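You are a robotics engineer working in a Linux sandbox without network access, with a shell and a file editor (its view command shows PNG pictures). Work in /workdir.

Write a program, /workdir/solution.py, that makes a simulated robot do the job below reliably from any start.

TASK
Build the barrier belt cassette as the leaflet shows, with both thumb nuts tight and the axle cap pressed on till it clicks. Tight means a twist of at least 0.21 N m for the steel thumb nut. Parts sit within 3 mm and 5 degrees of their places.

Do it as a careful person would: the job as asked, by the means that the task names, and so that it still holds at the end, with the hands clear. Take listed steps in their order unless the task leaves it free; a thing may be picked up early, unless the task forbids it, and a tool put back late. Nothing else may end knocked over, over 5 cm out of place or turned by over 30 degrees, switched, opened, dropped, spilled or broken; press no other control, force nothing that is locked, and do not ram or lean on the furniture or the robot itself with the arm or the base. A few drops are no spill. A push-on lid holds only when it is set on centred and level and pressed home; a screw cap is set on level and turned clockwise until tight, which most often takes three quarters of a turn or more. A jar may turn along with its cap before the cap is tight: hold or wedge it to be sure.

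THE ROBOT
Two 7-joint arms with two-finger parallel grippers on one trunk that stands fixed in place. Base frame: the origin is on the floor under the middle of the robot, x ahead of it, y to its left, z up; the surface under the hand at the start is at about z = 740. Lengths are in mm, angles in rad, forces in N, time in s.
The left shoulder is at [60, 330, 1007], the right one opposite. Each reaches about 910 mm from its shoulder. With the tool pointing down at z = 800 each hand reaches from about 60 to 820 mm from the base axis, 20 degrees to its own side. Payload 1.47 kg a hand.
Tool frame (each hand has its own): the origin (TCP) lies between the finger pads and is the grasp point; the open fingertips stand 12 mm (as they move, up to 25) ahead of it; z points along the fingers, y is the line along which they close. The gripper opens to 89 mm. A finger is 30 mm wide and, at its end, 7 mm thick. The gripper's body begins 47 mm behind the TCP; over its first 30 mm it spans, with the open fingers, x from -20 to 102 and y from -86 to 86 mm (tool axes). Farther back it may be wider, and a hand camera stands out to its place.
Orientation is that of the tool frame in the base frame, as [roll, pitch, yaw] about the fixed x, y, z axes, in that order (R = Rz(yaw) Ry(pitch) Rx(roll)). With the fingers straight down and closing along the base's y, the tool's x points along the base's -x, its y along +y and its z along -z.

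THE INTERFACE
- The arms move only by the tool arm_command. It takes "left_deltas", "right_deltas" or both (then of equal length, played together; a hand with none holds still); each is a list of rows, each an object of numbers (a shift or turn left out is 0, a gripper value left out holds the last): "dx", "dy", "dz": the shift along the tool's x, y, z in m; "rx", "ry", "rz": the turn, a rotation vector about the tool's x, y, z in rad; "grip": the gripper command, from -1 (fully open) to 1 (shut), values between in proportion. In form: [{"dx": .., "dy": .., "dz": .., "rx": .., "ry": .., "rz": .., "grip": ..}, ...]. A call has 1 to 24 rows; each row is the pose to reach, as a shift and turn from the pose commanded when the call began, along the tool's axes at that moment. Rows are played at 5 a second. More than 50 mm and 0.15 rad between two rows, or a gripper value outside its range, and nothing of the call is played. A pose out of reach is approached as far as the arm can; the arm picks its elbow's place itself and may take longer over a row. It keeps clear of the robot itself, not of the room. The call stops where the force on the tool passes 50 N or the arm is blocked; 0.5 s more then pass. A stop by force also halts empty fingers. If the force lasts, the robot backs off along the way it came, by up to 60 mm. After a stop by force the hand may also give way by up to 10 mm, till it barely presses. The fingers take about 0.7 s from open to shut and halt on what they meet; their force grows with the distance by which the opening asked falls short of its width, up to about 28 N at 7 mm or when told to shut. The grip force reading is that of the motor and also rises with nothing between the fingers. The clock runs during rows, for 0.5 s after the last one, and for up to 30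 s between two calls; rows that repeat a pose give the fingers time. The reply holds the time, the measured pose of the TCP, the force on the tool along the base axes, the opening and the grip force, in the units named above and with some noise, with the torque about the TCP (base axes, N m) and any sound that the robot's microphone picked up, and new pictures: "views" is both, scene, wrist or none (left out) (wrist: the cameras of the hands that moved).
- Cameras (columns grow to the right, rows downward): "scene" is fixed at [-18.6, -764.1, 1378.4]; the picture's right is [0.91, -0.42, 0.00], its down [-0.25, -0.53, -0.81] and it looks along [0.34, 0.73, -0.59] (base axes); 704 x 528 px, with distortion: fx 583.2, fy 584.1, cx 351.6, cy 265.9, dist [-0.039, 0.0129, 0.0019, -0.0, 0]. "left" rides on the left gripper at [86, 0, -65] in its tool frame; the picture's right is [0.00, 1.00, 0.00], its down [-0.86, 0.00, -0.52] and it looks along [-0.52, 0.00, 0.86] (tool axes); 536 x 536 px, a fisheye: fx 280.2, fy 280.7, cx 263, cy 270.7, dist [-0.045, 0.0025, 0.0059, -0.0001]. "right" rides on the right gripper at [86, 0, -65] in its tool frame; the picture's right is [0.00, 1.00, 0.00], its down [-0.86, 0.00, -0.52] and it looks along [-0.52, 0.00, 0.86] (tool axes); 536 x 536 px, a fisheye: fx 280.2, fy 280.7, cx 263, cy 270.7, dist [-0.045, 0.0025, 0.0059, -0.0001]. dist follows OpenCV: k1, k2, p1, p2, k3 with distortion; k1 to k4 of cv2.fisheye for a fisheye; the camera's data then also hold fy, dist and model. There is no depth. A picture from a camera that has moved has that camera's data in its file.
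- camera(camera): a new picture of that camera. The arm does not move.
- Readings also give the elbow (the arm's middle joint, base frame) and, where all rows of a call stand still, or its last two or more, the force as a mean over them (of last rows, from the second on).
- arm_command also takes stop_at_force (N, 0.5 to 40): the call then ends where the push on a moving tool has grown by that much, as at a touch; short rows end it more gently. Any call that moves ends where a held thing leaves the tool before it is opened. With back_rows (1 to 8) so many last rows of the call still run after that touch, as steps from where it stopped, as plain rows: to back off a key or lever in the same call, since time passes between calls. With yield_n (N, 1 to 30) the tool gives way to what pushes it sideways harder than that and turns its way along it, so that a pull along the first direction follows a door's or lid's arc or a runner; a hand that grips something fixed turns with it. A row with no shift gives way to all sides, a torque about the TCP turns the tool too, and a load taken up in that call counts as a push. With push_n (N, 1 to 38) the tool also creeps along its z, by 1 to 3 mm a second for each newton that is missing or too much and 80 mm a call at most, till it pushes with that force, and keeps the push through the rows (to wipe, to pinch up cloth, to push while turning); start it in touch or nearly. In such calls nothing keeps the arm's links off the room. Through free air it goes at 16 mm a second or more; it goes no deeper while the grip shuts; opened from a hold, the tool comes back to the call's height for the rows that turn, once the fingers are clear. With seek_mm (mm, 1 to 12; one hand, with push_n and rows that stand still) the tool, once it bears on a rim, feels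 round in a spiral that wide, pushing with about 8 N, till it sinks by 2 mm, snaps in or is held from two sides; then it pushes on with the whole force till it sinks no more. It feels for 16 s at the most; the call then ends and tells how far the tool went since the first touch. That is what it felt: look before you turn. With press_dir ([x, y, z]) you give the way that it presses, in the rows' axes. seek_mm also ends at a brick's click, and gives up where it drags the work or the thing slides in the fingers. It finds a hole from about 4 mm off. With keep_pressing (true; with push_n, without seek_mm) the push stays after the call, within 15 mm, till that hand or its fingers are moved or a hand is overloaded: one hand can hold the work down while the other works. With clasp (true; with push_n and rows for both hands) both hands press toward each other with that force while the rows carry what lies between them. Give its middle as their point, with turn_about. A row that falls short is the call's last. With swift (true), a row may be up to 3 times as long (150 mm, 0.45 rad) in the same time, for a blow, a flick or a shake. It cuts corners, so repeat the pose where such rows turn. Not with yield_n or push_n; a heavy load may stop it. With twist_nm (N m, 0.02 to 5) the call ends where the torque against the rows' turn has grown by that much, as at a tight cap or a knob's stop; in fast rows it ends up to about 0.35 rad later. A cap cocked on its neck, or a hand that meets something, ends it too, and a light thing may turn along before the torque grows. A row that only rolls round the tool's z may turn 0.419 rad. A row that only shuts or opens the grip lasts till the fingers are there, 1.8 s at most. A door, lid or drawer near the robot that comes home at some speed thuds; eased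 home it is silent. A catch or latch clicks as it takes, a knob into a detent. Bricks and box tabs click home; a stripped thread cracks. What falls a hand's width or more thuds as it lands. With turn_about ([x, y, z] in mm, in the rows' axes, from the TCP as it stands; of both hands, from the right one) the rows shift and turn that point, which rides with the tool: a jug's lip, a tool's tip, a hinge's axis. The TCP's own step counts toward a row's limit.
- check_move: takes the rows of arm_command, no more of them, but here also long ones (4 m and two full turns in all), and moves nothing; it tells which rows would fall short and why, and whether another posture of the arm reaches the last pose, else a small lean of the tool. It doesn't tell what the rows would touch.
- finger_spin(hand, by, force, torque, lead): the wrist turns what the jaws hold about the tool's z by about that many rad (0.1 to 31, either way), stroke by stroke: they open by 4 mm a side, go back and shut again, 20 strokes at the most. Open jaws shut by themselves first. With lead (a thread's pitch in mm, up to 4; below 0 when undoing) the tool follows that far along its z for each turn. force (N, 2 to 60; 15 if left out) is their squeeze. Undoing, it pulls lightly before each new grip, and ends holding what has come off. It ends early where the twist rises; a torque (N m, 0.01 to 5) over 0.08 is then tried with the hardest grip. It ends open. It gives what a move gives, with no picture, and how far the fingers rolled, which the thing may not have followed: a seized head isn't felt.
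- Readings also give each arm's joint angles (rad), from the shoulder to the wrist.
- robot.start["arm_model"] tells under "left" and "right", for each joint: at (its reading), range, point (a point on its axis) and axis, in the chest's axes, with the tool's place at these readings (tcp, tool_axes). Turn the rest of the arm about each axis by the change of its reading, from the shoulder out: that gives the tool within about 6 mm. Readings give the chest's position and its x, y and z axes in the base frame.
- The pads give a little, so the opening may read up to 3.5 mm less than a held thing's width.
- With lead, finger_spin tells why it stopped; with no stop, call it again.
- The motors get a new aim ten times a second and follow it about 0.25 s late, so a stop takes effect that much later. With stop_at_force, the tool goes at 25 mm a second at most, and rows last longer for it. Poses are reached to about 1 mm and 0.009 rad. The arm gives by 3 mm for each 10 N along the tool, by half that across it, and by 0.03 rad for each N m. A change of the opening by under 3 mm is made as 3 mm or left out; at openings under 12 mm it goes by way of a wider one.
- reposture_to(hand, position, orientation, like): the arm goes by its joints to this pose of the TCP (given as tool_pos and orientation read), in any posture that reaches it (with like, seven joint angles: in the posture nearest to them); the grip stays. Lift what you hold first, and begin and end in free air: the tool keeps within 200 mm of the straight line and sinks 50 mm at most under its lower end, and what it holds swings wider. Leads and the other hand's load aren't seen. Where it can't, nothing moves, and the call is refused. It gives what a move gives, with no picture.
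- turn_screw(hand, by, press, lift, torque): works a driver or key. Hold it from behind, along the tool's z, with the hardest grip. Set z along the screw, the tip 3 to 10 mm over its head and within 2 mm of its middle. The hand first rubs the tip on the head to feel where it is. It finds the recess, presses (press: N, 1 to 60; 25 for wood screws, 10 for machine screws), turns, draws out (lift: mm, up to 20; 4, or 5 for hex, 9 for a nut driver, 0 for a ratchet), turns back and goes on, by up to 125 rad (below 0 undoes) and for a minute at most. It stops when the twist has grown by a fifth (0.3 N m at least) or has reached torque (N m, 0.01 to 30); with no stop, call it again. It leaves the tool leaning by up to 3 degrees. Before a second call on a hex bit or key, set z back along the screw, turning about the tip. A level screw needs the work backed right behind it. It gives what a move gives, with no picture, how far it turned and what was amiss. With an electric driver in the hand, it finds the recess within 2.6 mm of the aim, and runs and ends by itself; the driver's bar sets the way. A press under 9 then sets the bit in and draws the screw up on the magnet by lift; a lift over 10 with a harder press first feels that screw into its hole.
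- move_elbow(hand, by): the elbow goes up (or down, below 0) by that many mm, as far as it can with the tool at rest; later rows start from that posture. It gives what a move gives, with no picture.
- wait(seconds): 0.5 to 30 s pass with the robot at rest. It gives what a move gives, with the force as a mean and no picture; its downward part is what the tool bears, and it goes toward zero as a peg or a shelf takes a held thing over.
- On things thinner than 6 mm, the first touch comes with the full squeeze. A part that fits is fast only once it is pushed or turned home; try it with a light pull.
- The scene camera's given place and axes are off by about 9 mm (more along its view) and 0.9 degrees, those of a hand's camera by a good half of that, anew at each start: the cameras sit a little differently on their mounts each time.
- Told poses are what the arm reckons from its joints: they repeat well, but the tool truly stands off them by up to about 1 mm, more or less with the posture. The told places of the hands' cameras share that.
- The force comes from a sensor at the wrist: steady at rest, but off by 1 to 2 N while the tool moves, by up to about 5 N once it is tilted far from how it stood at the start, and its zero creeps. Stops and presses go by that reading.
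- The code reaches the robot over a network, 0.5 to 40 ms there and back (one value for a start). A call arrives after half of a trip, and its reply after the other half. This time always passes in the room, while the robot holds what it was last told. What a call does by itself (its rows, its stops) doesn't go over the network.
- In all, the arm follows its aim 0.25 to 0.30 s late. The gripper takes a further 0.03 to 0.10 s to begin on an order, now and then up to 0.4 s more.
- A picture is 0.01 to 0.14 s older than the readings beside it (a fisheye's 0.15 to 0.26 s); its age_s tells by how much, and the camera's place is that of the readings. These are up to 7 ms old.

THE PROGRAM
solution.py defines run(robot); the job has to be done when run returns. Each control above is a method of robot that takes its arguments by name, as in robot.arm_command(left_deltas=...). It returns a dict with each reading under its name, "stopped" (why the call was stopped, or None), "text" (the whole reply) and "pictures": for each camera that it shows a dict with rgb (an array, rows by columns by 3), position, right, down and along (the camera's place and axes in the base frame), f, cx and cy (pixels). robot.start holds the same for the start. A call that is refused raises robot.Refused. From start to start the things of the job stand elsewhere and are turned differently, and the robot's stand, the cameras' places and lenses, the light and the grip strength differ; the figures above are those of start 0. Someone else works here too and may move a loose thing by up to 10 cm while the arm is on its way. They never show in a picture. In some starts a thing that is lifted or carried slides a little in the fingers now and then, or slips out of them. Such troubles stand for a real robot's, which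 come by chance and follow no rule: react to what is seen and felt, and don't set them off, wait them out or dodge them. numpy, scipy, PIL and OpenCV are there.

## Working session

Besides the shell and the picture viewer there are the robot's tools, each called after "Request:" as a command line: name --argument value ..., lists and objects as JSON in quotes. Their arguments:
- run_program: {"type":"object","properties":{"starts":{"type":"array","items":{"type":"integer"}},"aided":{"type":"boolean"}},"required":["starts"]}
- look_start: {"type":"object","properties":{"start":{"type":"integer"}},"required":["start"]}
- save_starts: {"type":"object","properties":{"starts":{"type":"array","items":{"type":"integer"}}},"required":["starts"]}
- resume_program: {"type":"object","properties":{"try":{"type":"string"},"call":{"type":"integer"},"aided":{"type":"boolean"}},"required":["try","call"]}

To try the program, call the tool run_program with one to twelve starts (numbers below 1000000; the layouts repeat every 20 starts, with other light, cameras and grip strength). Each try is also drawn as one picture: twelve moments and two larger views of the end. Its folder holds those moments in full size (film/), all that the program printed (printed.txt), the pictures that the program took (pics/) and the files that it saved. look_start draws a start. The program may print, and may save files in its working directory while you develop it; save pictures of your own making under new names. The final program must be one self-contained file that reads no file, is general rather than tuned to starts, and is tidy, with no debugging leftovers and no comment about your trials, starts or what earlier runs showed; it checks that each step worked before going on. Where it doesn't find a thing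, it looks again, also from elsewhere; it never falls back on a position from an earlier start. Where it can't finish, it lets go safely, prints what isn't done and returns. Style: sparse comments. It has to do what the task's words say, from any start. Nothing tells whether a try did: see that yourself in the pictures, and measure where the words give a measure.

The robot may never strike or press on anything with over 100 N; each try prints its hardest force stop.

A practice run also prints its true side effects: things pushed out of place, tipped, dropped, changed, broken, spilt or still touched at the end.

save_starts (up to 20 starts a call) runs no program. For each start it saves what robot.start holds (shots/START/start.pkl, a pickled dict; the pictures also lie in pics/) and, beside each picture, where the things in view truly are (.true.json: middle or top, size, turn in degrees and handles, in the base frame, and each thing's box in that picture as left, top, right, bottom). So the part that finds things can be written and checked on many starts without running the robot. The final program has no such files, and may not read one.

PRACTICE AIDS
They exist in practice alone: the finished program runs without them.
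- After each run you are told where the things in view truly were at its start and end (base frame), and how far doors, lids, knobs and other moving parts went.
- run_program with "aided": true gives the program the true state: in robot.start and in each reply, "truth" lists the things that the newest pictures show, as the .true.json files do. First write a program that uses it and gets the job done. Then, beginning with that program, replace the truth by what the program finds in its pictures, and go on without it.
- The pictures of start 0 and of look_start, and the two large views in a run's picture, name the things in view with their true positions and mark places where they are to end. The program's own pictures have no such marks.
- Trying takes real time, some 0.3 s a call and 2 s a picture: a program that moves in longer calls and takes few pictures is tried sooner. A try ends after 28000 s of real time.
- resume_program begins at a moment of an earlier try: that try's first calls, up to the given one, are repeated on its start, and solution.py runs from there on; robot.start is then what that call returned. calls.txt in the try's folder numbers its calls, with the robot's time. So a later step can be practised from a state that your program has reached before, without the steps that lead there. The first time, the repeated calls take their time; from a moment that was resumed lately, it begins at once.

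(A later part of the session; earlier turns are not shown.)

```bash
cd /workdir && cat src/a_core.py src/c_arm.py src/dev.py
```

```text
"""Builds the barrier belt cassette in the order of its leaflet.

Lengths are in mm and heights count from the table top. Poses are 4 x 4 matrices.
"""
from collections import namedtuple
from dataclasses import dataclass, field
from functools import cached_property
from itertools import product

import cv2
import numpy as np
from scipy import ndimage
from scipy.spatial import cKDTree
from scipy.spatial.transform import Rotation

TABLE_Z = 740.0
FULL_GAP = 88.8
TURN = 2 * np.pi
deg = np.radians


class Failed(Exception):
    """A step did not work."""


# Poses

def shift(x=0.0, y=0.0, z=0.0):
    pose = np.eye(4)
    pose[:3, 3] = x, y, z
    return pose


def spin(x=0.0, y=0.0, z=0.0):
    pose = np.eye(4)
    pose[:3, :3] = cv2.Rodrigues(np.array([x, y, z], float))[0]
    return pose


def nudge(six):
    return shift(*six[:3]) @ spin(*six[3:6])


def six_of(pose):
    return np.r_[pose[:3, 3], Rotation.from_matrix(pose[:3, :3]).as_rotvec()]


def inverse(pose):
    return np.linalg.inv(pose)


def carry(pose, points):
    return np.asarray(points, float) @ pose[:3, :3].T + pose[:3, 3]


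def flat(x, y, yaw=0.0, z=0.0):
    return shift(x, y, z) @ spin(z=yaw)


def yaw_of(pose):
    return np.arctan2(-pose[0, 1], pose[1, 1])


def apart(a, b):
    return float(np.hypot(*(a[:2, 3] - b[:2, 3])))


def ranges(points, spot):
    """How far points are from a spot, seen from above."""
    return np.hypot(points[..., 0] - spot[0], points[..., 1] - spot[1])


def raised(pose, by):
    return shift(z=by) @ pose


def at_height(pose, z):
    return raised(pose, z - pose[2, 3])


DOWN = spin(y=np.pi)


def upright(tool, z):
    return flat(*tool[:2, 3], yaw_of(tool), z) @ DOWN


def righting(up):
    """The least turn that makes a direction point up."""
    axis = np.cross(up, (0, 0, 1))
    axis = axis / np.linalg.norm(axis) if axis.any() else np.array([0, 1, 0])
    return spin(*axis * np.arccos(np.clip(up[2], -1, 1)))


def camera_over(x, y, yaw, height):
    """The upright tool pose that puts the hand camera above a point."""
    return flat(x, y, yaw, height - 65) @ DOWN @ shift(x=-86)


def tip_reach(gap):
    """How far the fingertips stand ahead of the TCP."""
    return np.sqrt(55 ** 2 - (gap / 2 - 9) ** 2) - 30


# Arms

UPPER_ARM, FOREARM, WRIST_OFFSET, HAND = 297.7, 351.2, 76.0, 247.0
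SHOULDER_Z, SHORTEST, LONGEST = 267.0, 134.0, 640.0
ELBOW_IN = np.array([-1.2, 0, 1, 0, 0.7, 0, 0])


class Arm:
    def __init__(self, robot, side, readings):
        self.robot, self.side, self.readings = robot, side, readings
        self.sign = 1 if side == 'left' else -1
        self.shoulder = np.array([60.0, 330.0 * self.sign])
        self.mount, self.gain, self.aside, self.wall = np.eye(4), None, 380.0, 450.0
        self.resync()

    def read(self, name):
        return np.array(self.readings[f'{self.side}_{name}'], float)

    @property
    def pose(self):
        pose = shift(*self.read('tool_pos') - (0, 0, TABLE_Z))
        pose[:3, :3] = Rotation.from_euler('xyz', self.read('orientation')).as_matrix()
        return pose

    @property
    def time(self):
        return self.readings['time_s']

    @property
    def gap(self):
        return float(self.read('finger_gap'))

    @property
    def force(self):
        """The force on the tool along its own axes."""
        return self.read('contact_force') @ self.pose[:3, :3]

    @property
    def torque(self):
        return self.read('torque') @ self.pose[:3, :3]

    def call(self, name, **arguments):
        try:
            reply = getattr(self.robot, name)(**arguments)
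        except self.robot.Refused as refusal:
            raise Failed(f'the robot refused {name}') from refusal
        self.readings.update(reply)
        return reply

    def resync(self):
        self.aim, self.samples = self.pose, 1

    def look(self):
        self.play([self.aim])
        picture = self.call('camera', camera=self.side)['pictures'][self.side]
        return View(picture, self)

    def reach(self, pose):
        """How far out from the shoulder the wrist stands."""
        return float(np.hypot(*(carry(pose, (0, 0, -HAND))[:2] - self.shoulder)))

    def span(self, pose):
        """How far the arm has to stretch."""
        x, y, z = carry(inverse(pose), (*self.shoulder, SHOULDER_Z))
        return np.hypot(np.hypot(x, y) - WRIST_OFFSET, z + HAND)

    def in_reach(self, pose):
        """The pose, with the tool leaning outward if the arm is too short for it."""
        axis = np.array([np.sin(self.bearing(pose)), -np.cos(self.bearing(pose)), 0]) @ pose[:3, :3]
        leaning = (pose @ spin(*axis * lean) for lean in deg(np.arange(45)))
        return next((tried for tried in leaning if self.span(tried) < LONGEST), pose)

    def bearing(self, pose):
        x, y = pose[:2, 3] - self.shoulder
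        return np.arctan2(y, x)

    def roll(self, pose):
        """The wrist's turn, counted from its dead zone where the camera faces the shoulder."""
        return (yaw_of(pose) - self.bearing(pose)) % TURN

    def posture(self, pose):
        """Joint angles for an upright tool at a pose, with the elbow straight over the line to it."""
        out, up = self.reach(pose) - WRIST_OFFSET, carry(pose, (0, 0, -HAND))[2] - SHOULDER_Z
        span = np.clip(np.hypot(out, up), 100, UPPER_ARM + FOREARM - 1)
        lift, bend = (np.arccos((UPPER_ARM ** 2 + a ** 2 - b ** 2) / (2 * UPPER_ARM * a))
                      for a, b in ((span, FOREARM), (FOREARM, span)))
        lean, fold = np.arctan2(out, up) - lift - 0.177, np.pi - bend + 0.399
        turn, wrist = -self.sign * self.bearing(pose), self.sign * (self.roll(pose) - np.pi)
        return [turn, lean, 0, fold, 0, np.pi - lean - fold, wrist]

    def elbow_room(self, pose):
        """How far the elbow keeps from a wall at the table's side. It swings out wide if the arm folds tight."""
        turn, lean, *_ = self.posture(at_height(pose, 210))
        out = 250 if self.span(pose) < SHORTEST else -UPPER_ARM * np.sin(lean) * np.sin(turn) * (lean < 0)
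        return self.wall - 75 - abs(self.shoulder[1]) - out

    def can_reach(self, pose):
        return self.span(pose) < LONGEST - 10 and (self.span(pose) > SHORTEST or self.elbow_room(pose) > 0)

    def strain(self, pose):
        """How awkward a place is: too far, too near, close to the other arm, or with the elbow out at a wall."""
        reach, to_other = self.reach(pose), np.hypot(*(pose[:2, 3] - self.shoulder * (1, -1)))
        return (0.3 * max(0, reach - 620, 240 - reach) + max(0, 185 - reach) + max(0, 300 - to_other)
                + max(0, -self.elbow_room(pose)))

    def unease(self, spots):
        """How far spots lie outside the zone in which the arm moves freely, from 0 to 1."""
        own, other = ranges(spots, self.shoulder), ranges(spots, self.shoulder * (1, -1))
        return np.max([ramp(own, 300, 220), ramp(own, 580, 660), ramp(other, 340, 260)], 0)

    def awkwardness(self, tool):
        """The strain of a tool pose, with the wrist's turn and the tool's lean counted in."""
        margin, lean = np.degrees(np.pi - abs(self.roll(tool) - np.pi)), np.hypot(*tool[:2, 2])
        outward = tool[:2, 2] @ (np.cos(self.bearing(tool)), np.sin(self.bearing(tool)))
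        twist = 0.2 * max(0, (100 if self.reach(tool) < 260 or lean > 0.3 else 60) - margin) + 2 * max(0, 12 - margin)
        return self.strain(tool) + twist + 60 * max(0, outward - 0.35) + 10 * max(0, self.span(tool) + 10 - LONGEST)

    def rolled(self, pose, roll):
        """The pose, turned about the upright to a roll."""
        return shift(*pose[:3, 3]) @ spin(z=roll - self.roll(pose)) @ shift(*-pose[:3, 3]) @ pose

    def play(self, poses, gap=None, **options):
        """Plays poses as rows. Returns whether the arm got to the last one."""
        for first in range(0, len(poses), 24):
            part, rows = poses[first:first + 24], []
            for pose in part:
                six = six_of(inverse(self.aim) @ pose) / (1000, 1000, 1000, 1, 1, 1)
                rows.append(dict(zip(('dx', 'dy', 'dz', 'rx', 'ry', 'rz'), map(float, six))))
                if gap is not None:
                    rows[-1]['grip'] = float(np.clip(1 - 2 * gap / FULL_GAP, -1, 1))
            reply = self.call('arm_command', **{f'{self.side}_deltas': rows}, **options)
            miss = six_of(inverse(part[-1]) @ self.pose)
            if reply['stopped'] or 'now the measured one' in reply['text']:
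                self.resync()
            else:
                self.aim = part[-1]
                if np.linalg.norm(self.read('contact_force')) < 3:
                    self.samples = min(self.samples + 1, 6)
                    self.aim = self.aim @ nudge(miss / self.samples)
            if reply['stopped'] or np.linalg.norm(miss[:3]) > 6 or np.linalg.norm(miss[3:]) > 0.06:
                return False
        return True

    def path(self, start, goal, step=36.0):
        """A line that bows away from the shoulder and whose turn keeps out of the wrist's dead zone."""
        turn = self.roll(goal) + self.bearing(goal) - self.roll(start) - self.bearing(start)
        direct = (turn + np.pi) % TURN - np.pi
        turn = direct if abs(direct) < 0.2 else turn
        rest = six_of(inverse(spin(z=turn) @ start) @ goal)[3:]
        way = goal[:3, 3] - start[:3, 3]
        radii = [np.hypot(*(pose[:2, 3] - self.shoulder)) for pose in (start, goal)]
        length = max(np.linalg.norm(way), max(radii) * abs(self.bearing(goal) - self.bearing(start)))
        count = int(np.ceil(max(1, length / step, (abs(turn) + np.linalg.norm(rest)) / 0.13)))
        poses = []
        for share in np.arange(1, count + 1) / count:
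            poses.append(spin(z=turn * share) @ start @ spin(*rest * share))
            poses[-1][:3, 3] = start[:3, 3] + way * share
            out = poses[-1][:2, 3] - self.shoulder
            poses[-1][:2, 3] += out * max(0, min(450, np.interp(share, (0, 1), radii)) / np.hypot(*out) - 1)
        return poses

    def way(self, goals, step):
        poses = [self.aim]
        for goal in goals:
            poses += self.path(poses[-1], self.in_reach(goal), step)
        return poses

    def go(self, *goals, step=36.0, gap=None, **options):
        poses = self.way(goals, step)
        return self.play(poses[1:] + poses[-1:], gap, **options)

    def set_gap(self, gap):
        self.play([self.aim] * 2, gap)

    def rise(self, height):
        if self.aim[2, 3] < height - 5:
            self.go(at_height(self.aim, height))

    def swing(self, goal):
        """Goes by the joints into the plain elbow-up posture, with the elbow tucked in near a wall."""
        goal = self.in_reach(goal)
        joints = self.posture(goal) + ELBOW_IN * np.clip((40 - self.elbow_room(goal)) / 130, 0, 0.7)
        try:
            self.call('reposture_to', hand=self.side, position=(goal[:3, 3] + (0, 0, TABLE_Z)).tolist(),
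                      orientation=Rotation.from_matrix(goal[:3, :3]).as_euler('xyz').tolist(), like=joints.tolist())
        except Failed:
            return self.go(goal)
        self.resync()
        return np.linalg.norm(self.pose[:3, 3] - goal[:3, 3]) < 5

    def park(self):
        return self.swing(flat(390, self.aside * self.sign, np.pi, 400) @ DOWN)


import pickle, base64, zlib, traceback
np.set_printoptions(precision=2, suppress=True, linewidth=200)
CALLS = [0]


def log(*items):
    out = []
    for i in items:
        if isinstance(i, np.ndarray) and i.shape == (4, 4):
            out.append('(%.1f %.1f %.1f @%.1f)' % (*i[:3, 3], np.degrees(yaw_of(i))))
        elif isinstance(i, (float, np.floating)):
            out.append('%.2f' % i)
        else:
            out.append(str(i))
    with open('log.txt', 'a') as f:
        f.write('[%d] ' % CALLS[0] + ' '.join(out) + '\n')


_call, _view = Arm.call, View.__init__


def call(self, name, **arguments):
    CALLS[0] += 1
    reply = _call(self, name, **arguments)
    import re
    with open('texts.txt', 'a') as f:
        f.write(''.join(re.sub(r'-?[0-9.]+', '#', l)[:200] + '\n' for l in reply['text'].split('\n') if not l.startswith(('left_', 'right_', 'chest', 'time_s', 'head pan')) and name != 'camera'))
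    if name == 'camera' and reply.get('truth'):
        with open('truth.txt', 'a') as f:
            f.write(repr((CALLS[0], reply['truth'])) + '\n')
    if name != 'camera':
        text = ' '.join(l for l in reply['text'].split('\n') if not l.startswith(('left_', 'right_', 'chest', 'time_s', 'head pan', 'stops so far')) and 'joints allow' not in l and 'by as much as was asked; the comm' not in l)
        if text.strip(): log('    >', name, text[:300].replace('; the commanded pose is now the measured one', ''))
    for t in reply.get('truth') or []:
        if np.linalg.norm(np.subtract(t['centre'], self.read('tool_pos'))) < 80 and self.pose[2, 3] > 150 and t['foot_top_z'][0] > 860: log('    true', t['name'], t['centre'], t['foot_top_z'], 'yaw', t['yaw'], 'tilt', t['tilt'])
    with open('trace.txt', 'a') as f:
        f.write('%d %s %s t%.1f %s gap %.1f F %s T %s %s E %s\n' % (CALLS[0], self.side, name, self.readings['time_s'], self.pose[:3, 3], self.gap, self.read('contact_force'), self.read('torque'), self.read('joint angles'), self.read('elbow').round()))
    return reply


def view(self, picture, arm):
    with open('views.txt', 'a') as f:
        f.write(repr((CALLS[0], arm.side, arm.gap, arm.pose.tolist(), arm.mount.tolist())) + '\n')
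    _view(self, picture, arm)


Arm.call, View.__init__ = call, view


def dump(job):
    b = job.bench
    state = dict(calls=CALLS[0], mounts=[(a.mount, a.aside, a.wall) for a in job.arms], gains=[a.gain for a in job.arms], busy=job.arms.index(job.busy), base=b.base,
                 done=len(STEPS) - len(b.todo), left=[i for i, t in enumerate(STEPS) if any(t is u for u in b.todo)], things=[(t.kind, t.pose, t.merit) for t in b.things], clutter=b.clutter.astype(np.int16), table=b.table, stands=[([tuple(x) for x in sh.solids], p) for sh, p in b.stands])
    pickle.dump(state, open('state%02d.pkl' % state['done'], 'wb'))


def load(job, text):
    s, b = pickle.loads(zlib.decompress(base64.b64decode(text))), job.bench
    CALLS[0] = s['calls']
    for a, m in zip(job.arms, s['mounts']):
        a.mount, a.aside, a.wall = (*m, 450)[:3]
    for a, g in zip(job.arms, s.get('gains', (1, 1))):
        a.gain = g
    job.busy, b.base, b.clutter = job.arms[s['busy']], s['base'], s['clutter'].astype(float)
    b.table, b.stands = s['table'], [(Shape([Solid(*x) for x in sh], []), p) for sh, p in s['stands']]
    b.things = [Thing(*t) for t in s['things']]
    b.todo = [STEPS[i] for i in s['left']]
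    for i, step in enumerate(STEPS):
        if i not in s['left']:
            b.built += SHAPES[step.kind].moved(step.seat)


_aim, PLANNED = Job.take_aim, {}


def take_aim(self, move):
    done, arm = len(STEPS) - len(self.bench.todo), move.arm
    if done in PLANNED:
        goal = self.over_seat(move, TRAVEL)
        spot = goal.copy()
        spot[:2, 3] = (flat(*self.bench.base[:2, 3], yaw_of(goal)) @ shift(x=80))[:2, 3]
        spot = arm.rolled(spot, arm.roll(goal))
        poses = arm.path(arm.aim, spot, 20) + arm.path(spot, goal, 40)
        share = PLANNED.pop(done)
        if share > 0:
            arm.play(poses[:1 + int(share * len(poses))])
        log('  DROP', move.thing.kind, arm.pose, inverse(self.bench.base) @ arm.pose)
        arm.set_gap(move.hold.width + 5)
        arm.set_gap(0)
        raise Failed('dropped')
    _aim(self, move)


Job.take_aim = take_aim


def run(robot):
    job = Job(robot)
    if DROPS != '0':
        count, span, *seed = DROPS.split('@')
        rng = np.random.default_rng(int(seed[0]) if seed else int(np.sum(robot.start['pictures']['scene']['rgb'])))
        PLANNED.update({int(i): rng.uniform(-0.3, 1) for i in rng.choice(eval(span), int(count), replace=False)})
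    try:
        if STATES and robot.start['time_s'] > 5:
            load(job, STATES[min(STATES, key=lambda t: abs(t - robot.start['time_s']))])
        else:
            job.survey()
        first = len(STEPS) - len(job.bench.todo)
        while True:
            dump(job)
            done = len(STEPS) - len(job.bench.todo)
            if not job.bench.todo or done >= (UNTIL if UNTIL > 0 else first - UNTIL):
                break
            job.do_next()
        job.clear_away()
    except Exception:
        log(traceback.format_exc()[-700:])
        print('FAILED')
```

```bash
cd /workdir && cat src/d_bench.py
```

```text
# The parts and their places

Hold = namedtuple('Hold', 'tool width')


def grasp(width, tip, turn=0, tilt=0, roll=0, off=0):
    """The tool's pose on a part, with the fingertips at a height over the part's foot. Angles in degrees."""
    lean = spin(x=deg(roll)) @ spin(y=deg(tilt))
    return Hold(flat(0, 0, deg(turn), tip) @ DOWN @ lean @ shift(-off, 0, -tip_reach(width)), width)


Kind = namedtuple('Kind', 'turns foot merit holds')
ROUND = 24
KINDS = {
    'pad': Kind(2, 0, 0.6, [grasp(20, 5), grasp(12, 5, 90)]),
    'bush': Kind(ROUND, 0, 1.35, [grasp(23.8, 2)]),
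    'drum': Kind(ROUND, 0, 0.8, [grasp(54, 2)]),
    'roller': Kind(ROUND, 12, 0.9, [grasp(16.6, 64)]),
    'spool': Kind(ROUND, 0, 0.6, [grasp(55.5, 35)]),
    'pillar': Kind(ROUND, 12, 0.9, [grasp(15.6, 64)]),
    'panel': Kind(2, 12, 0.5, [grasp(4, 71)]),
    'lid': Kind(4, 0, 0.8, [grasp(31.4, 7.5, turn) for turn in (0, 30, 60)]),
    'nut': Kind(ROUND, 0, 1.2, [grasp(29, 3)]),
    'cap': Kind(ROUND, 0, 0.8, [grasp(22, 2)]),
}

Step = namedtuple('Step', 'kind seat entry hold', defaults=[None])
STEPS = [
    # The hand only fits between the rods if it takes a pad across its corners.
    Step('pad', shift(25, 0, PLATE), POCKET_TOP, grasp(23.3, 9.5, 32, 11, 2.4, -1)),
    Step('pad', shift(-25, 0, PLATE), POCKET_TOP, grasp(23.3, 10, 147, 9.45, -2.4, -0.3)),
    Step('bush', shift(z=PLATE), AXLE_TOP),
    Step('drum', shift(z=26), AXLE_TOP),
    *(Step('roller', shift(*at, PLATE), PIN_TOP) for at in PINS),
    Step('spool', shift(z=39.5), AXLE_TOP),
    Step('bush', shift(z=89.5), AXLE_TOP),
    *(Step('pillar', shift(*at, PLATE), STUD_TOP if at in STUDS else ROD_TOP) for at in CORNERS),
    *(Step('panel', raised(slot, PLATE), SLOT_TOP) for slot in SLOTS),
    Step('lid', shift(z=105.5), AXLE_TOP - 1),
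    *(Step('nut', shift(*at, 111.5), STUD_TOP) for at in STUDS),
    Step('cap', shift(z=125.5), AXLE_TOP),
]


@dataclass(eq=False)
class Thing:
    kind: str
    pose: np.ndarray
    merit: float = 0.0

    @property
    def shape(self):
        return SHAPES[self.kind]

    @property
    def cloud(self):
        return carry(self.pose, WHOLE_SHAPES[self.kind].cloud)

    @property
    def ready(self):
        """Whether it stands as the parts do at the start."""
        levels = (0, PLATE) if self.kind in ('roller', 'pillar') else (KINDS[self.kind].foot,)
        return self.pose[2, 2] > 0.999 and any(abs(self.pose[2, 3] - level) < 1 for level in levels)


def sight(view, kind, around, reach, others=(), count=6):
    """The parts of a kind that a view seems to show, the surest first; a merit over 1 is a find."""
    shape, (turns, _, merit, _) = SHAPES[kind], KINDS[kind]
    yaws = [0] if turns == ROUND else np.arange(0, TURN / turns, deg(15 if kind == 'pad' else 5))
    things = []
    for pose, score in candidates(view, shape, around, reach, yaws, count=count):
        pose, support = refine(view, shape, pose, others, (3, 3, 0.1 if turns < ROUND else 1e-4, 0.3), (2.5, 1.5))
        score *= support * colour_match(view, shape, pose, others) / merit
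        things.append(Thing(kind, at_height(pose, around[2, 3]), score))
    return sorted(things, key=lambda thing: -thing.merit)


def overlap(a, b):
    """Whether two sightings claim the same room."""
    return any(ranges(one.cloud, other.pose[:2, 3]).min() < 14 for one, other in ((a, b), (b, a)))


CELLS = np.stack(np.meshgrid(np.arange(100.0, 900, 10), np.arange(-800.0, 700, 10), indexing='ij'), -1)


def cells_of(points):
    index = np.round((points[..., :2] - CELLS[0, 0]) / 10).astype(int).clip(0, np.subtract(CELLS.shape[:2], 1))
    return index[..., 0], index[..., 1]


def carve(views):
    """Points on whatever stands on or beside the table, which is all room through which no view saw the table,
    and which cells of the table are clear."""
    grid = np.pad(CELLS, ((0, 0), (0, 0), (0, 1)))[:, :, None] + np.outer(np.arange(0, 260, 20), (0, 0, 1))
    free, teal = np.zeros(grid.shape[:3], bool), np.zeros(grid.shape[:2], bool)
    for view in views:
        ground = np.maximum(view.colours['table'], view.colours['brown']) > 0.5
        ground, pixels = ndimage.binary_opening(ground, iterations=2).astype(np.float32), view.project(grid)
        free |= sample(ground, pixels) > 0.5
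        teal |= sample(ground * view.colours['table'], pixels[:, :, 0]) > 0.5
    patches = ndimage.label(ndimage.binary_opening(teal, iterations=3))[0]
    top = cv2.convexHull(cv2.findNonZero(np.uint8(patches == np.bincount(patches[patches > 0]).argmax())))
    clear = free[:, :, 0] & (cv2.fillConvexPoly(np.zeros(teal.shape, np.uint8), top, 1) > 0)
    before_table = (np.cumsum(clear, axis=0) == 0) & clear.any(0)
    solid = (np.cumsum(free, axis=2) == 0) & ~before_table[..., None]
    return grid[solid & ~ndimage.binary_erosion(solid, border_value=1)], clear


def stands_under(things):
    """The peg board and the panel stand, as (shape, pose), from the parts on them."""
    stands = []
    for kinds, board, holder in ((('roller', 'pillar'), block(80, 55, PLATE), post(3.5, 32)),
                                 (('panel',), block(75, 48, PLATE), block(43, 7, STAND_TOP))):
        poses = [thing.pose for thing in things if thing.kind in kinds]
        if len(poses) > 1:
            places = np.array([pose[:2, 3] for pose in poses])
            x, y = np.linalg.svd(places - places.mean(0))[2][0]
            stands.append((Shape([board], []), flat(*places.mean(0), np.arctan2(y, x))))
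            stands += [(Shape([holder], []), at_height(pose, 0)) for pose in poses]
    return stands


class Bench:
    """What is known about the table: the loose parts, the cassette so far, and the rest."""

    def __init__(self):
        self.things, self.stands, self.clutter, self.table = [], [], np.zeros((0, 3)), None
        self.base, self.built, self.todo = None, SHAPES['base'], list(STEPS)

    def register(self, views):
        """Takes in the parts that views show."""
        seen = []
        for view, kind in product(views, KINDS):
            middle = shift(*view.eye[:2, 3] - 50 * view.hand[:2, 0], KINDS[kind].foot)
            seen += [thing for thing in sight(view, kind, middle, 230) if thing.merit > 0.8]
        for thing in sorted(seen, key=lambda thing: -thing.merit):
            if self.lacks(thing.kind) and apart(thing.pose, self.base) > 65 and not any(
                    overlap(thing, other) for other in self.things):
                self.things.append(thing)
        self.stands = stands_under(self.things)

    def stock(self, kind):
        return [thing for thing in self.things if thing.kind == kind]

    def at_hand(self, kind):
        return [thing for thing in self.stock(kind) if thing.ready]

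    def lacks(self, kind):
        return len(self.stock(kind)) < sum(step.kind == kind for step in self.todo)

    def forget(self, *things):
        self.things = [other for other in self.things if other not in things]

    def map_clutter(self, views):
        points, clear = carve(views)
        known = cKDTree(np.vstack([carry(self.base, self.built.cloud)] + [thing.cloud for thing in self.things])[:, :2])
        self.clutter = points[known.query(points[:, :2])[0] > 24]
        self.table = clear | (known.query(CELLS)[0] <= 24)

    def known(self, but=None):
        """All that is known by its shape, as (shape, pose)."""
        loose = [(thing.shape, thing.pose) for thing in self.things if thing is not but]
        return loose + [(self.built, self.base)] + self.stands

    def obstacles(self, but):
        return np.vstack([carry(pose, shape.cloud) for shape, pose in self.known(but)] + [self.clutter])

    def to_edge(self):
        return 10 * ndimage.distance_transform_edt(np.pad(self.table, 1))[1:-1, 1:-1]

    def hazards(self, thing):
        """How bad each cell is for a part to fall on: it may roll off, or end where no finger gets at it."""
        def near(things, reach):
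            points = np.vstack([np.zeros((1, 3))] + [carry(pose, shape.cloud) for shape, pose in things])
            return ramp(cKDTree(points[:, :2]).query(CELLS)[0], reach, 10)
        return (1 + 4 * ramp(self.to_edge(), 130, 0) + 2 * near(self.known(thing), 70) + 2 * near(self.stands, 70)
                + 12 * near([(self.built, self.base)], 30))

    def skyline(self, thing):
        """For each cell, the top of what is on it or next to it; loose parts may have been moved a way."""
        points, tops = np.vstack([self.obstacles(thing), self.clutter + (0, 0, 20)]), np.full(self.table.shape, 20.0)
        np.maximum.at(tops, cells_of(points), points[:, 2])
        for other in self.things:
            if other is not thing and other.pose[2, 3] < 1:
                tops = np.maximum(tops, other.cloud[:, 2].max() * (ranges(CELLS, other.pose[:2, 3]) < 130))
        return ndimage.maximum_filter(tops, 5)

    def free_spots(self, thing):
        """Places on the table with their room to spare round a part; room toward an edge counts half."""
        spots, to_edge = CELLS[::2, ::2].reshape(-1, 2), self.to_edge()[::2, ::2].ravel()
        radius = np.hypot(*thing.shape.cloud[:, :2].T).max()
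        room = np.minimum((to_edge - radius) / 2, cKDTree(self.obstacles(thing)[:, :2]).query(spots)[0] - radius)
        return spots[room > 15], room[room > 15]

    def free_slots(self, thing):
        """The poses that a panel can take in the stand."""
        slots = [raised(pose, PLATE) for shape, pose in self.stands if shape.height == STAND_TOP]
        taken = [other.pose for other in self.things if other is not thing]
        slots = [slot for slot in slots if all(apart(slot, pose) > 20 for pose in taken)]
        return [slot @ spin(z=turn) for slot in slots for turn in (0, np.pi)]

    def around(self, thing):
        """The things near one, as (shape, pose)."""
        return [(shape, pose) for shape, pose in self.known(thing) if shape.rims and apart(pose, thing.pose) < 220]

    def room(self, tool, gaps, others):
        """A rating of the room that the hand has at a pose."""
        points = np.vstack([np.zeros((0, 3))] + [carry(pose, shape.cloud) for shape, pose in others])
        return (2 * min(12, *(clearance(tool, gap, points) for gap in gaps))
                + min(20, clearance(tool, max(gaps), self.clutter)))

    def follow(self, thing, view):
        """Corrects a part's pose from a view. Returns whether it is still about where it was."""
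        others, turns = self.around(thing), KINDS[thing.kind].turns
        near = sight(view, thing.kind, thing.pose, 24, others, 2)[0].pose
        turn = (yaw_of(near) - yaw_of(thing.pose) + np.pi / turns) % (TURN / turns) - np.pi / turns
        starts = thing.pose, shift(*near[:3, 3]) @ spin(z=yaw_of(thing.pose) + turn * (turns < ROUND))
        spread = 3, 3, 0.05 if turns < ROUND else 1e-4, 0.3
        fits = [refine(view, thing.shape, start, others, spread) for start in starts]
        pose, support = max(fits, key=lambda found: found[1])
        colour = colour_match(view, thing.shape, pose, others)
        log('  follow', pose, support, colour)  #DEV
        if support < 0.45 or colour < 0.3:
            return False
        thing.pose = at_height(pose, thing.pose[2, 3])
        return True

    def follow_base(self, view, others=()):
        """Corrects the base's pose from a view. Returns whether it was seen."""
        pose, support = refine(view, self.built, self.base, others, (3, 3, 0.03, 0.6))
        if support < 0.5:
            log('  base?', pose, support)  #DEV
            yaws = yaw_of(self.base) + deg(np.arange(-44, 45, 4))
            pose = candidates(view, self.built, self.base, 120, yaws, count=1)[0][0]
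            pose, support = refine(view, self.built, pose, others, (3, 3, 0.05, 0.6))
        if support < 0.5:
            return False
        bare = Shape(self.built.solids, SHAPES['base'].rims, SHAPES['base'].flanks)
        self.base = refine(view, bare, pose, others, (1, 1, 0.01, 0.3), (1.5, 1.5))[0]
        log('  base', pose, support, self.base)  #DEV
        return True

    def follow_seat(self, view, seat, others):
        """Corrects the base's pose from close by, so that it is right at one seat whatever the camera's tilt."""
        def place(values):
            return self.base @ seat @ nudge(values) @ inverse(seat)
        values, support = fit([Sighting(view, self.built, place, others)], (1.5, 1.5, 1, 0.006, 0.006, 0.01))
        log('  seat', values * (1, 1, 1, 57, 57, 57), support)  #DEV
        if support[0] > 0.5:
            self.base = place(values * (1, 1, 1, 0, 0, 1))

    def follow_held(self, view, kind, held):
        """A part's pose in the fingers, from a view. It can slide and turn between them, but not leave their middle."""
        pivot = shift(z=tip_reach(view.gap) - 5)

        def moved(values):
            return pivot @ nudge(values) @ inverse(pivot) @ held

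        cassette = [(self.built, self.base)]
        sightings = [Sighting(view, HELD_SHAPES[kind], lambda values: view.hand @ moved(values), cassette)]
        twist = {'pad': 0.01, 'lid': 0.03}.get(kind, 0.003)
        sink = {'panel': 2, 'pillar': 0.7, 'roller': 0.7, 'spool': 0.7}.get(kind, 0.1)
        values, support = fit(sightings, (1.2, 0.5, sink, 0.003, 0.005, twist), (5, 4, 2.5, 1.5, 1.5))
        log('  held', values * (1, 1, 1, 57, 57, 57), support)  #DEV
        if support[0] < 0.75 and kind != 'cap':
            slides = np.arange(0, min(30, SHAPES[kind].height / 2), 4)
            twists = np.linspace(-0.3, 0.3, 7) if kind in ('pad', 'lid') else [0]
            if KINDS[kind].turns == ROUND:
                shifts, spread = [0], (1, 0.5, 15, 0.003, 0.005, twist)
            else:
                shifts = -4, 0, 4
                spread = (3, 0.5, 3, 0.05, 0.1, 0.15) if kind == 'pad' else (3, 0.5, 15, 0.003, 0.02, 5 * twist)
            fits = [fit(sightings, spread, start=(x, 0, z, 0, 0, turn)) for x, z, turn in product(shifts, slides, twists)]
            slid, share = max(fits, key=lambda found: found[1][0] - min(0.07, abs(found[0][2]) / 100))
            log('  slid', slid * (1, 1, 1, 57, 57, 57), share)  #DEV
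            values = slid if share[0] > support[0] + 0.15 else values
        if kind != 'pad':
            return moved(values * (1, 1, 1, 0, 1, kind == 'lid'))
        # Between the rods the hand has no room to make up for a pad's tilt, and little for its turn.
        if np.linalg.norm(values[3:]) > 0.1:
            raise Failed('it has turned in the fingers')
        change = inverse(held) @ moved(values)
        return held @ flat(*change[:2, 3], yaw_of(change), change[2, 3])

    def seated(self, step, view):
        shape = SHAPES[step.kind]
        seat, others = self.base @ step.seat, [(self.built, self.base)]
        pose, support = refine(view, shape, seat, others, (0.6, 0.6, 0.03, 2))
        colour = colour_match(view, Shape([], [], spots=shape.spots[:1]), pose, others)
        log('  seated', inverse(seat) @ pose, support, colour)  #DEV
        least = {'pad': (0.4, 0.88), 'panel': (0.5, 0.97)}.get(step.kind, (0.4, 0.4))
        return support > least[0] and colour > least[1] and abs(pose[2, 3] - seat[2, 3]) < 4

    def tick_off(self, step):
        self.built += SHAPES[step.kind].moved(step.seat)
        self.todo = [other for other in self.todo if other is not step]
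```

```bash
cd /workdir && cat src/d_search.py
```

```text
# Finding a part that may lie anywhere and anyhow

VOXEL = 3.0
ONE_WAY_UP = ('nut', 'cap', 'lid')


def middle_of(shape):
    return np.array([0, 0, shape.height / 2])


def core_of(shape):
    """Points a little inside a shape, counted from its middle."""
    points = shape.cloud - middle_of(shape)
    points = points[np.random.default_rng(0).choice(len(points), 60)]
    return points * (1 - 2 / np.maximum(np.abs(points).max(0), 3))


def flipped(shape, pose):
    return pose @ shift(z=shape.height) @ DOWN


def levelled(shape, pose):
    """The pose of a round part, turned on its own axis till its y is level."""
    return pose @ spin(z=np.arctan2(pose[2, 1], pose[2, 0])) if shape.flanks else pose


def lowest(shape, pose):
    return carry(pose, shape.cloud)[:, 2].min()


def outline_mask(view, things):
    mask = np.zeros(view.image.shape[:2], np.uint8)
    for solids, pose in things:
        for solid in solids:
            pixels = view.project(carry(pose, Shape([solid], []).cloud))
            cv2.fillConvexPoly(mask, cv2.convexHull(pixels.round().astype(np.int32)), 1)
    return cv2.dilate(mask, np.ones((5, 5))) > 0


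def evidence(view, colour, size, others):
    """How strongly each pixel speaks for a stray thing of a colour and size."""
    match = view.colours[colour].astype(np.float32)
    wide = cv2.morphologyEx(np.uint8(match > 0.5), cv2.MORPH_OPEN, np.ones((int(1.4 * size),) * 2))
    alike = [(shape.solids, pose) for shape, pose in others if any(name == colour for name, _ in shape.spots)]
    match[outline_mask(view, alike) | (cv2.dilate(wide, np.ones((7, 7))) > 0)] *= 0.5
    match = np.maximum(match, 0.3 * outline_mask(view, [(shape.solids, pose) for shape, pose in others]))
    match[outline_mask(view, [(gripper(view.gap)[5:-2], view.hand)])] = 0.5
    return cv2.GaussianBlur(match, (0, 0), 1)


def stands_out(view, shape, pose, colour):
    """The share of the pixels round a part that lack its colour."""
    mask = np.uint8(outline_mask(view, [(shape.solids, pose)]))
    halo = cv2.dilate(mask, np.ones((11, 11))) > mask
    return 1 - np.mean(view.colours[colour][halo]) if halo.any() else 0


def guesses(views, kind, centre, reach, others, table):
    """Poses that put a part where all views show its colour."""
    shape, colour = WHOLE_SHAPES[kind], SHAPES[kind].spots[0][0]
    core, corner = core_of(shape), np.r_[centre[:2, 3] - reach, -2 * VOXEL]
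    axes = [np.arange(0, span, VOXEL) for span in (2 * reach, 2 * reach, 170)]
    grid = np.stack(np.meshgrid(*axes, indexing='ij'), -1) + corner
    size = np.median(np.ptp(shape.cloud, axis=0))
    volume = np.mean([sample(evidence(view, colour, size, others), view.project(grid)) for view in views], 0) ** 2
    volume[cKDTree(CELLS[table]).query(grid[:, :, 0, :2])[0] > 7.5] = 0
    likely, length = np.nonzero(volume > 0.05), 2.4 * np.linalg.norm(core, axis=1).max()
    depth = np.max([depth_in(other.solids, carry(inverse(pose), grid[likely])) for other, pose in others], 0)
    volume[likely] *= (depth < 2) & (np.minimum(-depth, grid[likely][:, 2]) < length)

    def score(places, turns):
        points = places[:, None] + core @ turns.as_matrix().transpose(0, 2, 1)
        inside = ndimage.map_coordinates(volume, ((points - corner) / VOXEL).T, order=1)
        return inside.mean(0) - 0.001 * points[:, :, 2].min(1)

    random, count = np.random.default_rng(0), 1500
    weight = volume.ravel().astype(float) ** 3 + 1e-12
    places = grid.reshape(-1, 3)[random.choice(len(weight), count, p=weight / weight.sum())]
    turns = (Rotation.from_rotvec(np.outer(random.uniform(0, TURN, count), (0, 0, 1)))
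             * Rotation.create_group('O')[random.integers(0, 24, count)])
    best = score(places, turns)
    for scale in np.geomspace(1, 0.1, 80):
        tried = places + random.normal(0, 8 * scale, (count, 3))
        turned = Rotation.from_rotvec(random.normal(0, scale * np.array([0.15, 0.15, 0.4]), (count, 3))) * turns
        scores = score(tried, turned)
        better = scores > best + 0.002
        places[better], best[better] = tried[better], scores[better]
        turns = Rotation.from_quat(np.where(better[:, None], turned.as_quat(), turns.as_quat()))
    chosen = []
    for index in np.argsort(-best):
        if len(chosen) < 72 and np.sum(np.linalg.norm(places[chosen] - places[index], axis=1) < 30) < 12:
            chosen.append(index)
    return [nudge(np.r_[places[index], turns[int(index)].as_rotvec()]) @ shift(*-middle_of(shape)) for index in chosen]


def settle(views, kind, pose, others, widths=(6, 4, 2.5, 1.5, 1.5), square=False):
    """Fits a part in all six ways to several views; or square, as it would rest on a level top."""
    shape, colour = WHOLE_SHAPES[kind], SHAPES[kind].spots[0][0]
    middle, core = shift(*carry(pose, middle_of(shape))), core_of(shape) + middle_of(shape)
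    others = [(other, at) for other, at in others if apart(at, pose) < 200]
    hiding = [(other, at) for other, at in others if other.rims]
    views = [view for view in views if view.shows(carry(pose, core), hiding).mean() > 0.5]
    if len(views) < 2:
        return Thing(kind, pose)
    if square:
        pose = levelled(shape, pose)
        axis = np.abs(pose[2, :3]).argmax()
        pose = middle @ righting(pose[:3, axis] * np.sign(pose[2, axis])) @ inverse(middle) @ pose

    def place(values):
        return middle @ nudge(values) @ inverse(middle) @ pose

    lean = 1e-4 if square else 0.15
    values, support = fit([Sighting(view, shape, place, hiding) for view in views], (4, 4, 4, lean, lean, 0.15), widths)
    pose, low = place(values), lowest(shape, place(values))
    match = np.mean([sample(view.colours[colour], view.project(carry(pose, core))).mean() for view in views])
    pose = raised(pose, (0 if low < 6 else PLATE if low < 16 else low) - low)
    skin = carry(pose, shape.cloud)
    touches = any(depth_in(other.solids, carry(inverse(at), skin)).max() > -4 for other, at in others)
    rests = -8 < low and (low < 6 or touches)
    free = np.all([depth_in(other.solids, carry(inverse(at) @ pose, core)) < 1.5 for other, at in hiding], 0).mean()
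    alone = np.mean([stands_out(view, shape, pose, colour) for view in views])
    merit = support.sum() / (len(views) + 0.5) * min(1, 0.3 + match) * free ** 2 * (0.65 + 0.5 * alone)
    thing = Thing(kind, pose, merit * (1 if rests else 0.5) + 0.05 * square)
    thing.info = support.mean(), match, rests, free, len(views), square, low, alone  #DEV
    return thing


def accounted_for(thing, others):
    """Whether a sighting is of a loose or fitted part that is known already."""
    core = carry(thing.pose, core_of(thing.shape) + middle_of(thing.shape))
    return any(shape is thing.shape and apart(thing.pose, pose) < 12
               or np.mean(depth_in(shape.solids, carry(inverse(pose), core)) > -1) > 0.6 for shape, pose in others)


def standing(views, kind, centre, reach, others, levels):
    """Poses in which views show a part upright, each with the number of views that agree."""
    seen = [thing for view, level in product(views, levels)
            for thing in sight(view, kind, at_height(centre, level), reach, others, 3)
            if thing.merit > 0.5 and not accounted_for(thing, others)]
    sure = [thing.pose for thing in seen if thing.merit > 0.8]
    return [(sum(np.linalg.norm((pose - thing.pose)[:3, 3]) < 3.5 for pose in sure), thing.pose)
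            for thing in sorted(seen, key=lambda thing: -thing.merit)]


def look_alikes(shape, pose):
    """Poses that could be mistaken for one."""
    middle, turns = shift(*middle_of(shape)), [np.eye(4), DOWN, spin(y=np.pi / 2), spin(x=np.pi / 2)]
    pose = levelled(shape, pose) @ middle
    pivot = shift(*pose[:3, 3])
    return [pivot @ spin(z=yaw) @ inverse(pivot) @ pose @ turn @ inverse(middle)
            for yaw, turn in product((0, np.pi / 4), turns)]


def wedged(views, pose, others):
    """A panel that seems upright at a pose, if it is in truth jammed in its slot with one corner up."""
    shape = WHOLE_SHAPES['panel']
    top = shift(z=shape.height)
    starts = [pose @ top @ spin(y=lean) @ inverse(top) for lean in (-0.2, 0, 0.2)]
    finds = [settle(views, 'panel', raised(start, PLATE - lowest(shape, start)), others) for start in starts]
    best = max(finds, key=lambda thing: thing.merit)
    return best if best.merit > 0.61 and abs(best.pose[2, 0]) > np.sin(deg(4)) else None


def search(views, kind, centre, reach, others, table, hints=()):
    """The likeliest place of a part that is none of the other things."""
    shape = WHOLE_SHAPES[kind]
    upright = standing(views, kind, centre, reach, others, (0, PLATE, STUD_TOP)[:2 + (kind == 'lid')])
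    agreed = [pose for count, pose in upright if count > 1][:1]
    if agreed and shape.height > 40:
        return kind == 'panel' and wedged(views, agreed[0], others) or Thing(kind, agreed[0], 1)
    starts = agreed or [*hints, *(pose for _, pose in upright[:8]), *guesses(views, kind, centre, reach, others, table)]
    finds = sorted((settle(views, kind, pose, others) for pose in starts), key=lambda thing: -thing.merit)[:3]
    for _ in range(2):
        finds += [settle(views, kind, pose, others, (3, 2, 1.5, 1.5), square)
                  for thing in finds for pose in look_alikes(shape, thing.pose) for square in (False, True)]
        finds = [max(finds, key=lambda thing: thing.merit)]
    best = finds[0]
    if best.pose[2, 2] < 0 and kind not in ONE_WAY_UP:
        best.pose = flipped(shape, best.pose)
    return best


# Taking a stray part up and standing it right

Regrip = namedtuple('Regrip', 'rating tool width rest')
PLAY = 8.0


def contacts(points, tips):
    """For each place of the fingertip: the length, share and middle of the patch of points that its pad covers."""
    points = points[::len(points) // 120 + 1]
    offsets = points[None] - tips[:, None]
    covered = (np.abs(offsets[..., 0]) < 13.5) & (np.abs(offsets[..., 2] + 13) < 12.8)
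    weight = covered / np.maximum(covered.sum(1, keepdims=True), 1)
    middle = weight @ points
    return np.sqrt(12 * (weight @ points ** 2 - middle ** 2).sum(1).clip(0)), covered.mean(1), middle[:, ::2]


def headings(pose):
    """Level directions all round, starting from the most level axis of a pose."""
    x, y, _ = pose[:3, np.abs(pose[2, :3]).argmin()]
    return np.arctan2(y, x) + np.arange(24) * TURN / 24


def pinches(thing):
    """Tool poses with level fingers that grip a part, as (rating, tools, width) for each way of turning the hand."""
    shape = WHOLE_SHAPES[thing.kind]
    pose = levelled(shape, thing.pose)
    skin = carry(pose, Shape(shape.solids[:1], []).skin(1.5))
    for yaw, tilt in product(headings(pose), deg(np.arange(-45, 61, 15))):
        axes = flat(0, 0, yaw) @ DOWN @ spin(y=tilt)
        points = skin @ axes[:3, :3]
        low, high = points.min(0), points.max(0)
        width = high[1] - low[1]
        if width > FULL_GAP - PLAY:
            continue
        tips = np.array(list(product(np.linspace(low[0] - 12, high[0] + 12, 21), [(low[1] + high[1]) / 2],
                                     np.linspace(low[2] + 2, high[2] + 10, 25))))
        (left, share, here), (right, _, there) = (contacts(points[np.abs(points[:, 1] - side[1]) < 0.8], tips)
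                                                  for side in (low, high))
        patch, skew = np.minimum(left, right), np.linalg.norm(here - there, axis=1) / width
        tools = np.tile(axes, (len(tips), 1, 1))
        tools[:, :3, 3] = (tips - (0, 0, tip_reach(width))) @ axes[:3, :3].T
        over_table = tools[:, 2, 3] + min((hand_corners(gap) @ axes[2, :3]).min() for gap in (width, width + PLAY))
        good = (patch > 4) & (skew < 0.33) & (over_table > 0.2)
        rating = 2 * np.minimum(patch, 14) + 12 * share + 2 * np.minimum(over_table, 2) - 30 * skew - 9 * abs(tilt)
        if good.any():
            yield rating[good], tools[good], width


def choice(ratings):
    """The places of the best rating and of a few lesser ones."""
    ranks = np.argsort(-ratings)[:np.sum(ratings > -500)]
    return ranks[np.unique(np.geomspace(1, len(ranks), 10).astype(int)) - 1] if len(ranks) else []


def regrips(thing):
    """Ways to take a part, the best first: to hand it over, to set it upright, or to get a step nearer to that."""
    shape, found = WHOLE_SHAPES[thing.kind], []
    points, axis = thing.cloud, thing.pose[:3, 2]
    for rating, tools, width in pinches(thing):
        axes = tools[0, :3, :3]
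        if thing.kind == 'panel' and width > 50 and abs(axis @ axes[:, 2]) < 0.3:
            off = np.abs((tools[:, :3, 3] + tip_reach(width) * axes[:, 2] - points.mean(0)) @ axis)
            total = rating + 80 - off / 2
            found += [Regrip(total[index], tools[index], width, None) for index in choice(total)]
        ups = [(axis, 60, shape.height < 20), (np.array([0, 0, 1.0]), 0, True)]
        if thing.kind not in ONE_WAY_UP:
            ups.append((-axis, 60, shape.height < 20))
        elif axis[2] < -0.5:
            ups += [(side * np.cross(axis, axes[:, 1]), 40, True) for side in (-1, 1)]
        for up, gain, may_fall in ups:
            up = up / np.linalg.norm(up)
            x, y, z = up @ axes
            tilt = np.arctan2(x, -z)
            if abs(y) > 0.35 or not deg(-48) < tilt < deg(77):
                continue
            spare = tools[:, :3, 3] @ up + (hand_corners(width) @ (x, y, z)).min() - (points @ up).min() - 1
            total = rating + gain - 7 * tilt ** 2 - 30 * abs(y) + np.interp(spare, (-8, 0, 60), (-16, 0, 6))
            total[spare < -8 * may_fall] = -1000
            rest = righting(up) @ shift(*-carry(thing.pose, middle_of(shape))) @ thing.pose
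            rest = raised(rest, -lowest(shape, rest))
            found += [Regrip(total[index], tools[index], width, rest) for index in choice(total)]
    return sorted(found, key=lambda regrip: -regrip.rating)


def shoves(thing, bench):
    """Ways to push a part into the open with shut fingers, as (rating, the tool's first pose, its shift)."""
    shape = WHOLE_SHAPES[thing.kind]
    points = carry(thing.pose, shape.skin(5))
    middle, foot = carry(thing.pose, middle_of(shape)), points[:, 2].min()
    near = [(other.solids, inverse(pose)) for other, pose in bench.known(thing) if apart(pose, thing.pose) < 280]
    beyond = cKDTree(np.vstack([bench.clutter[:, :2], CELLS[~bench.table]]))

    def room(moved):
        to_things = [-depth_in(solids, carry(into, moved)) for solids, into in near]
        return np.min([beyond.query(moved[:, :2])[0], *to_things], 0)

    for yaw in headings(levelled(shape, thing.pose)):
        lane = flat(*middle[:2], yaw, foot + 1.5)
        rooms = np.array([room(points + length * lane[:3, 0]) for length in range(0, 101, 10)])
        free = np.cumsum(rooms.min(1) < min(rooms[0].min(), 0) - 2) == 0
        gains = np.where(free, np.minimum(np.median(rooms, 1), 40) - np.arange(11) / 4, -100)
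        if gains.argmax() < 2:
            continue
        local = carry(inverse(lane), points)
        behind = local[np.abs(local[:, 1]) < 16, 0].min() - 4
        for quarter, tilt, aside in product(range(4), (0, -20, 20, -35, 35), (0, -6, 6, -12, 12)):
            tool = spin(z=quarter * TURN / 4) @ DOWN @ spin(y=deg(tilt)) @ shift(z=-tip_reach(0))
            tips = carry(tool, list(product((-15, 15), (-7, 7), [tip_reach(0)])))
            tool = lane @ shift(behind - tips[:, 0].max(), aside, -tips[:, 2].min()) @ tool
            if clearance(tool, 0, points) > 1 and clearance(shift(*9 * lane[:3, 0]) @ tool, 0, points) < -2:
                rating = gains.max() / 2 - abs(aside) / 2 - abs(tilt) / 10 - 5 * (quarter % 2 == 0)
                yield rating, tool, (10 * gains.argmax() + 4) * lane[:3, 0]
```

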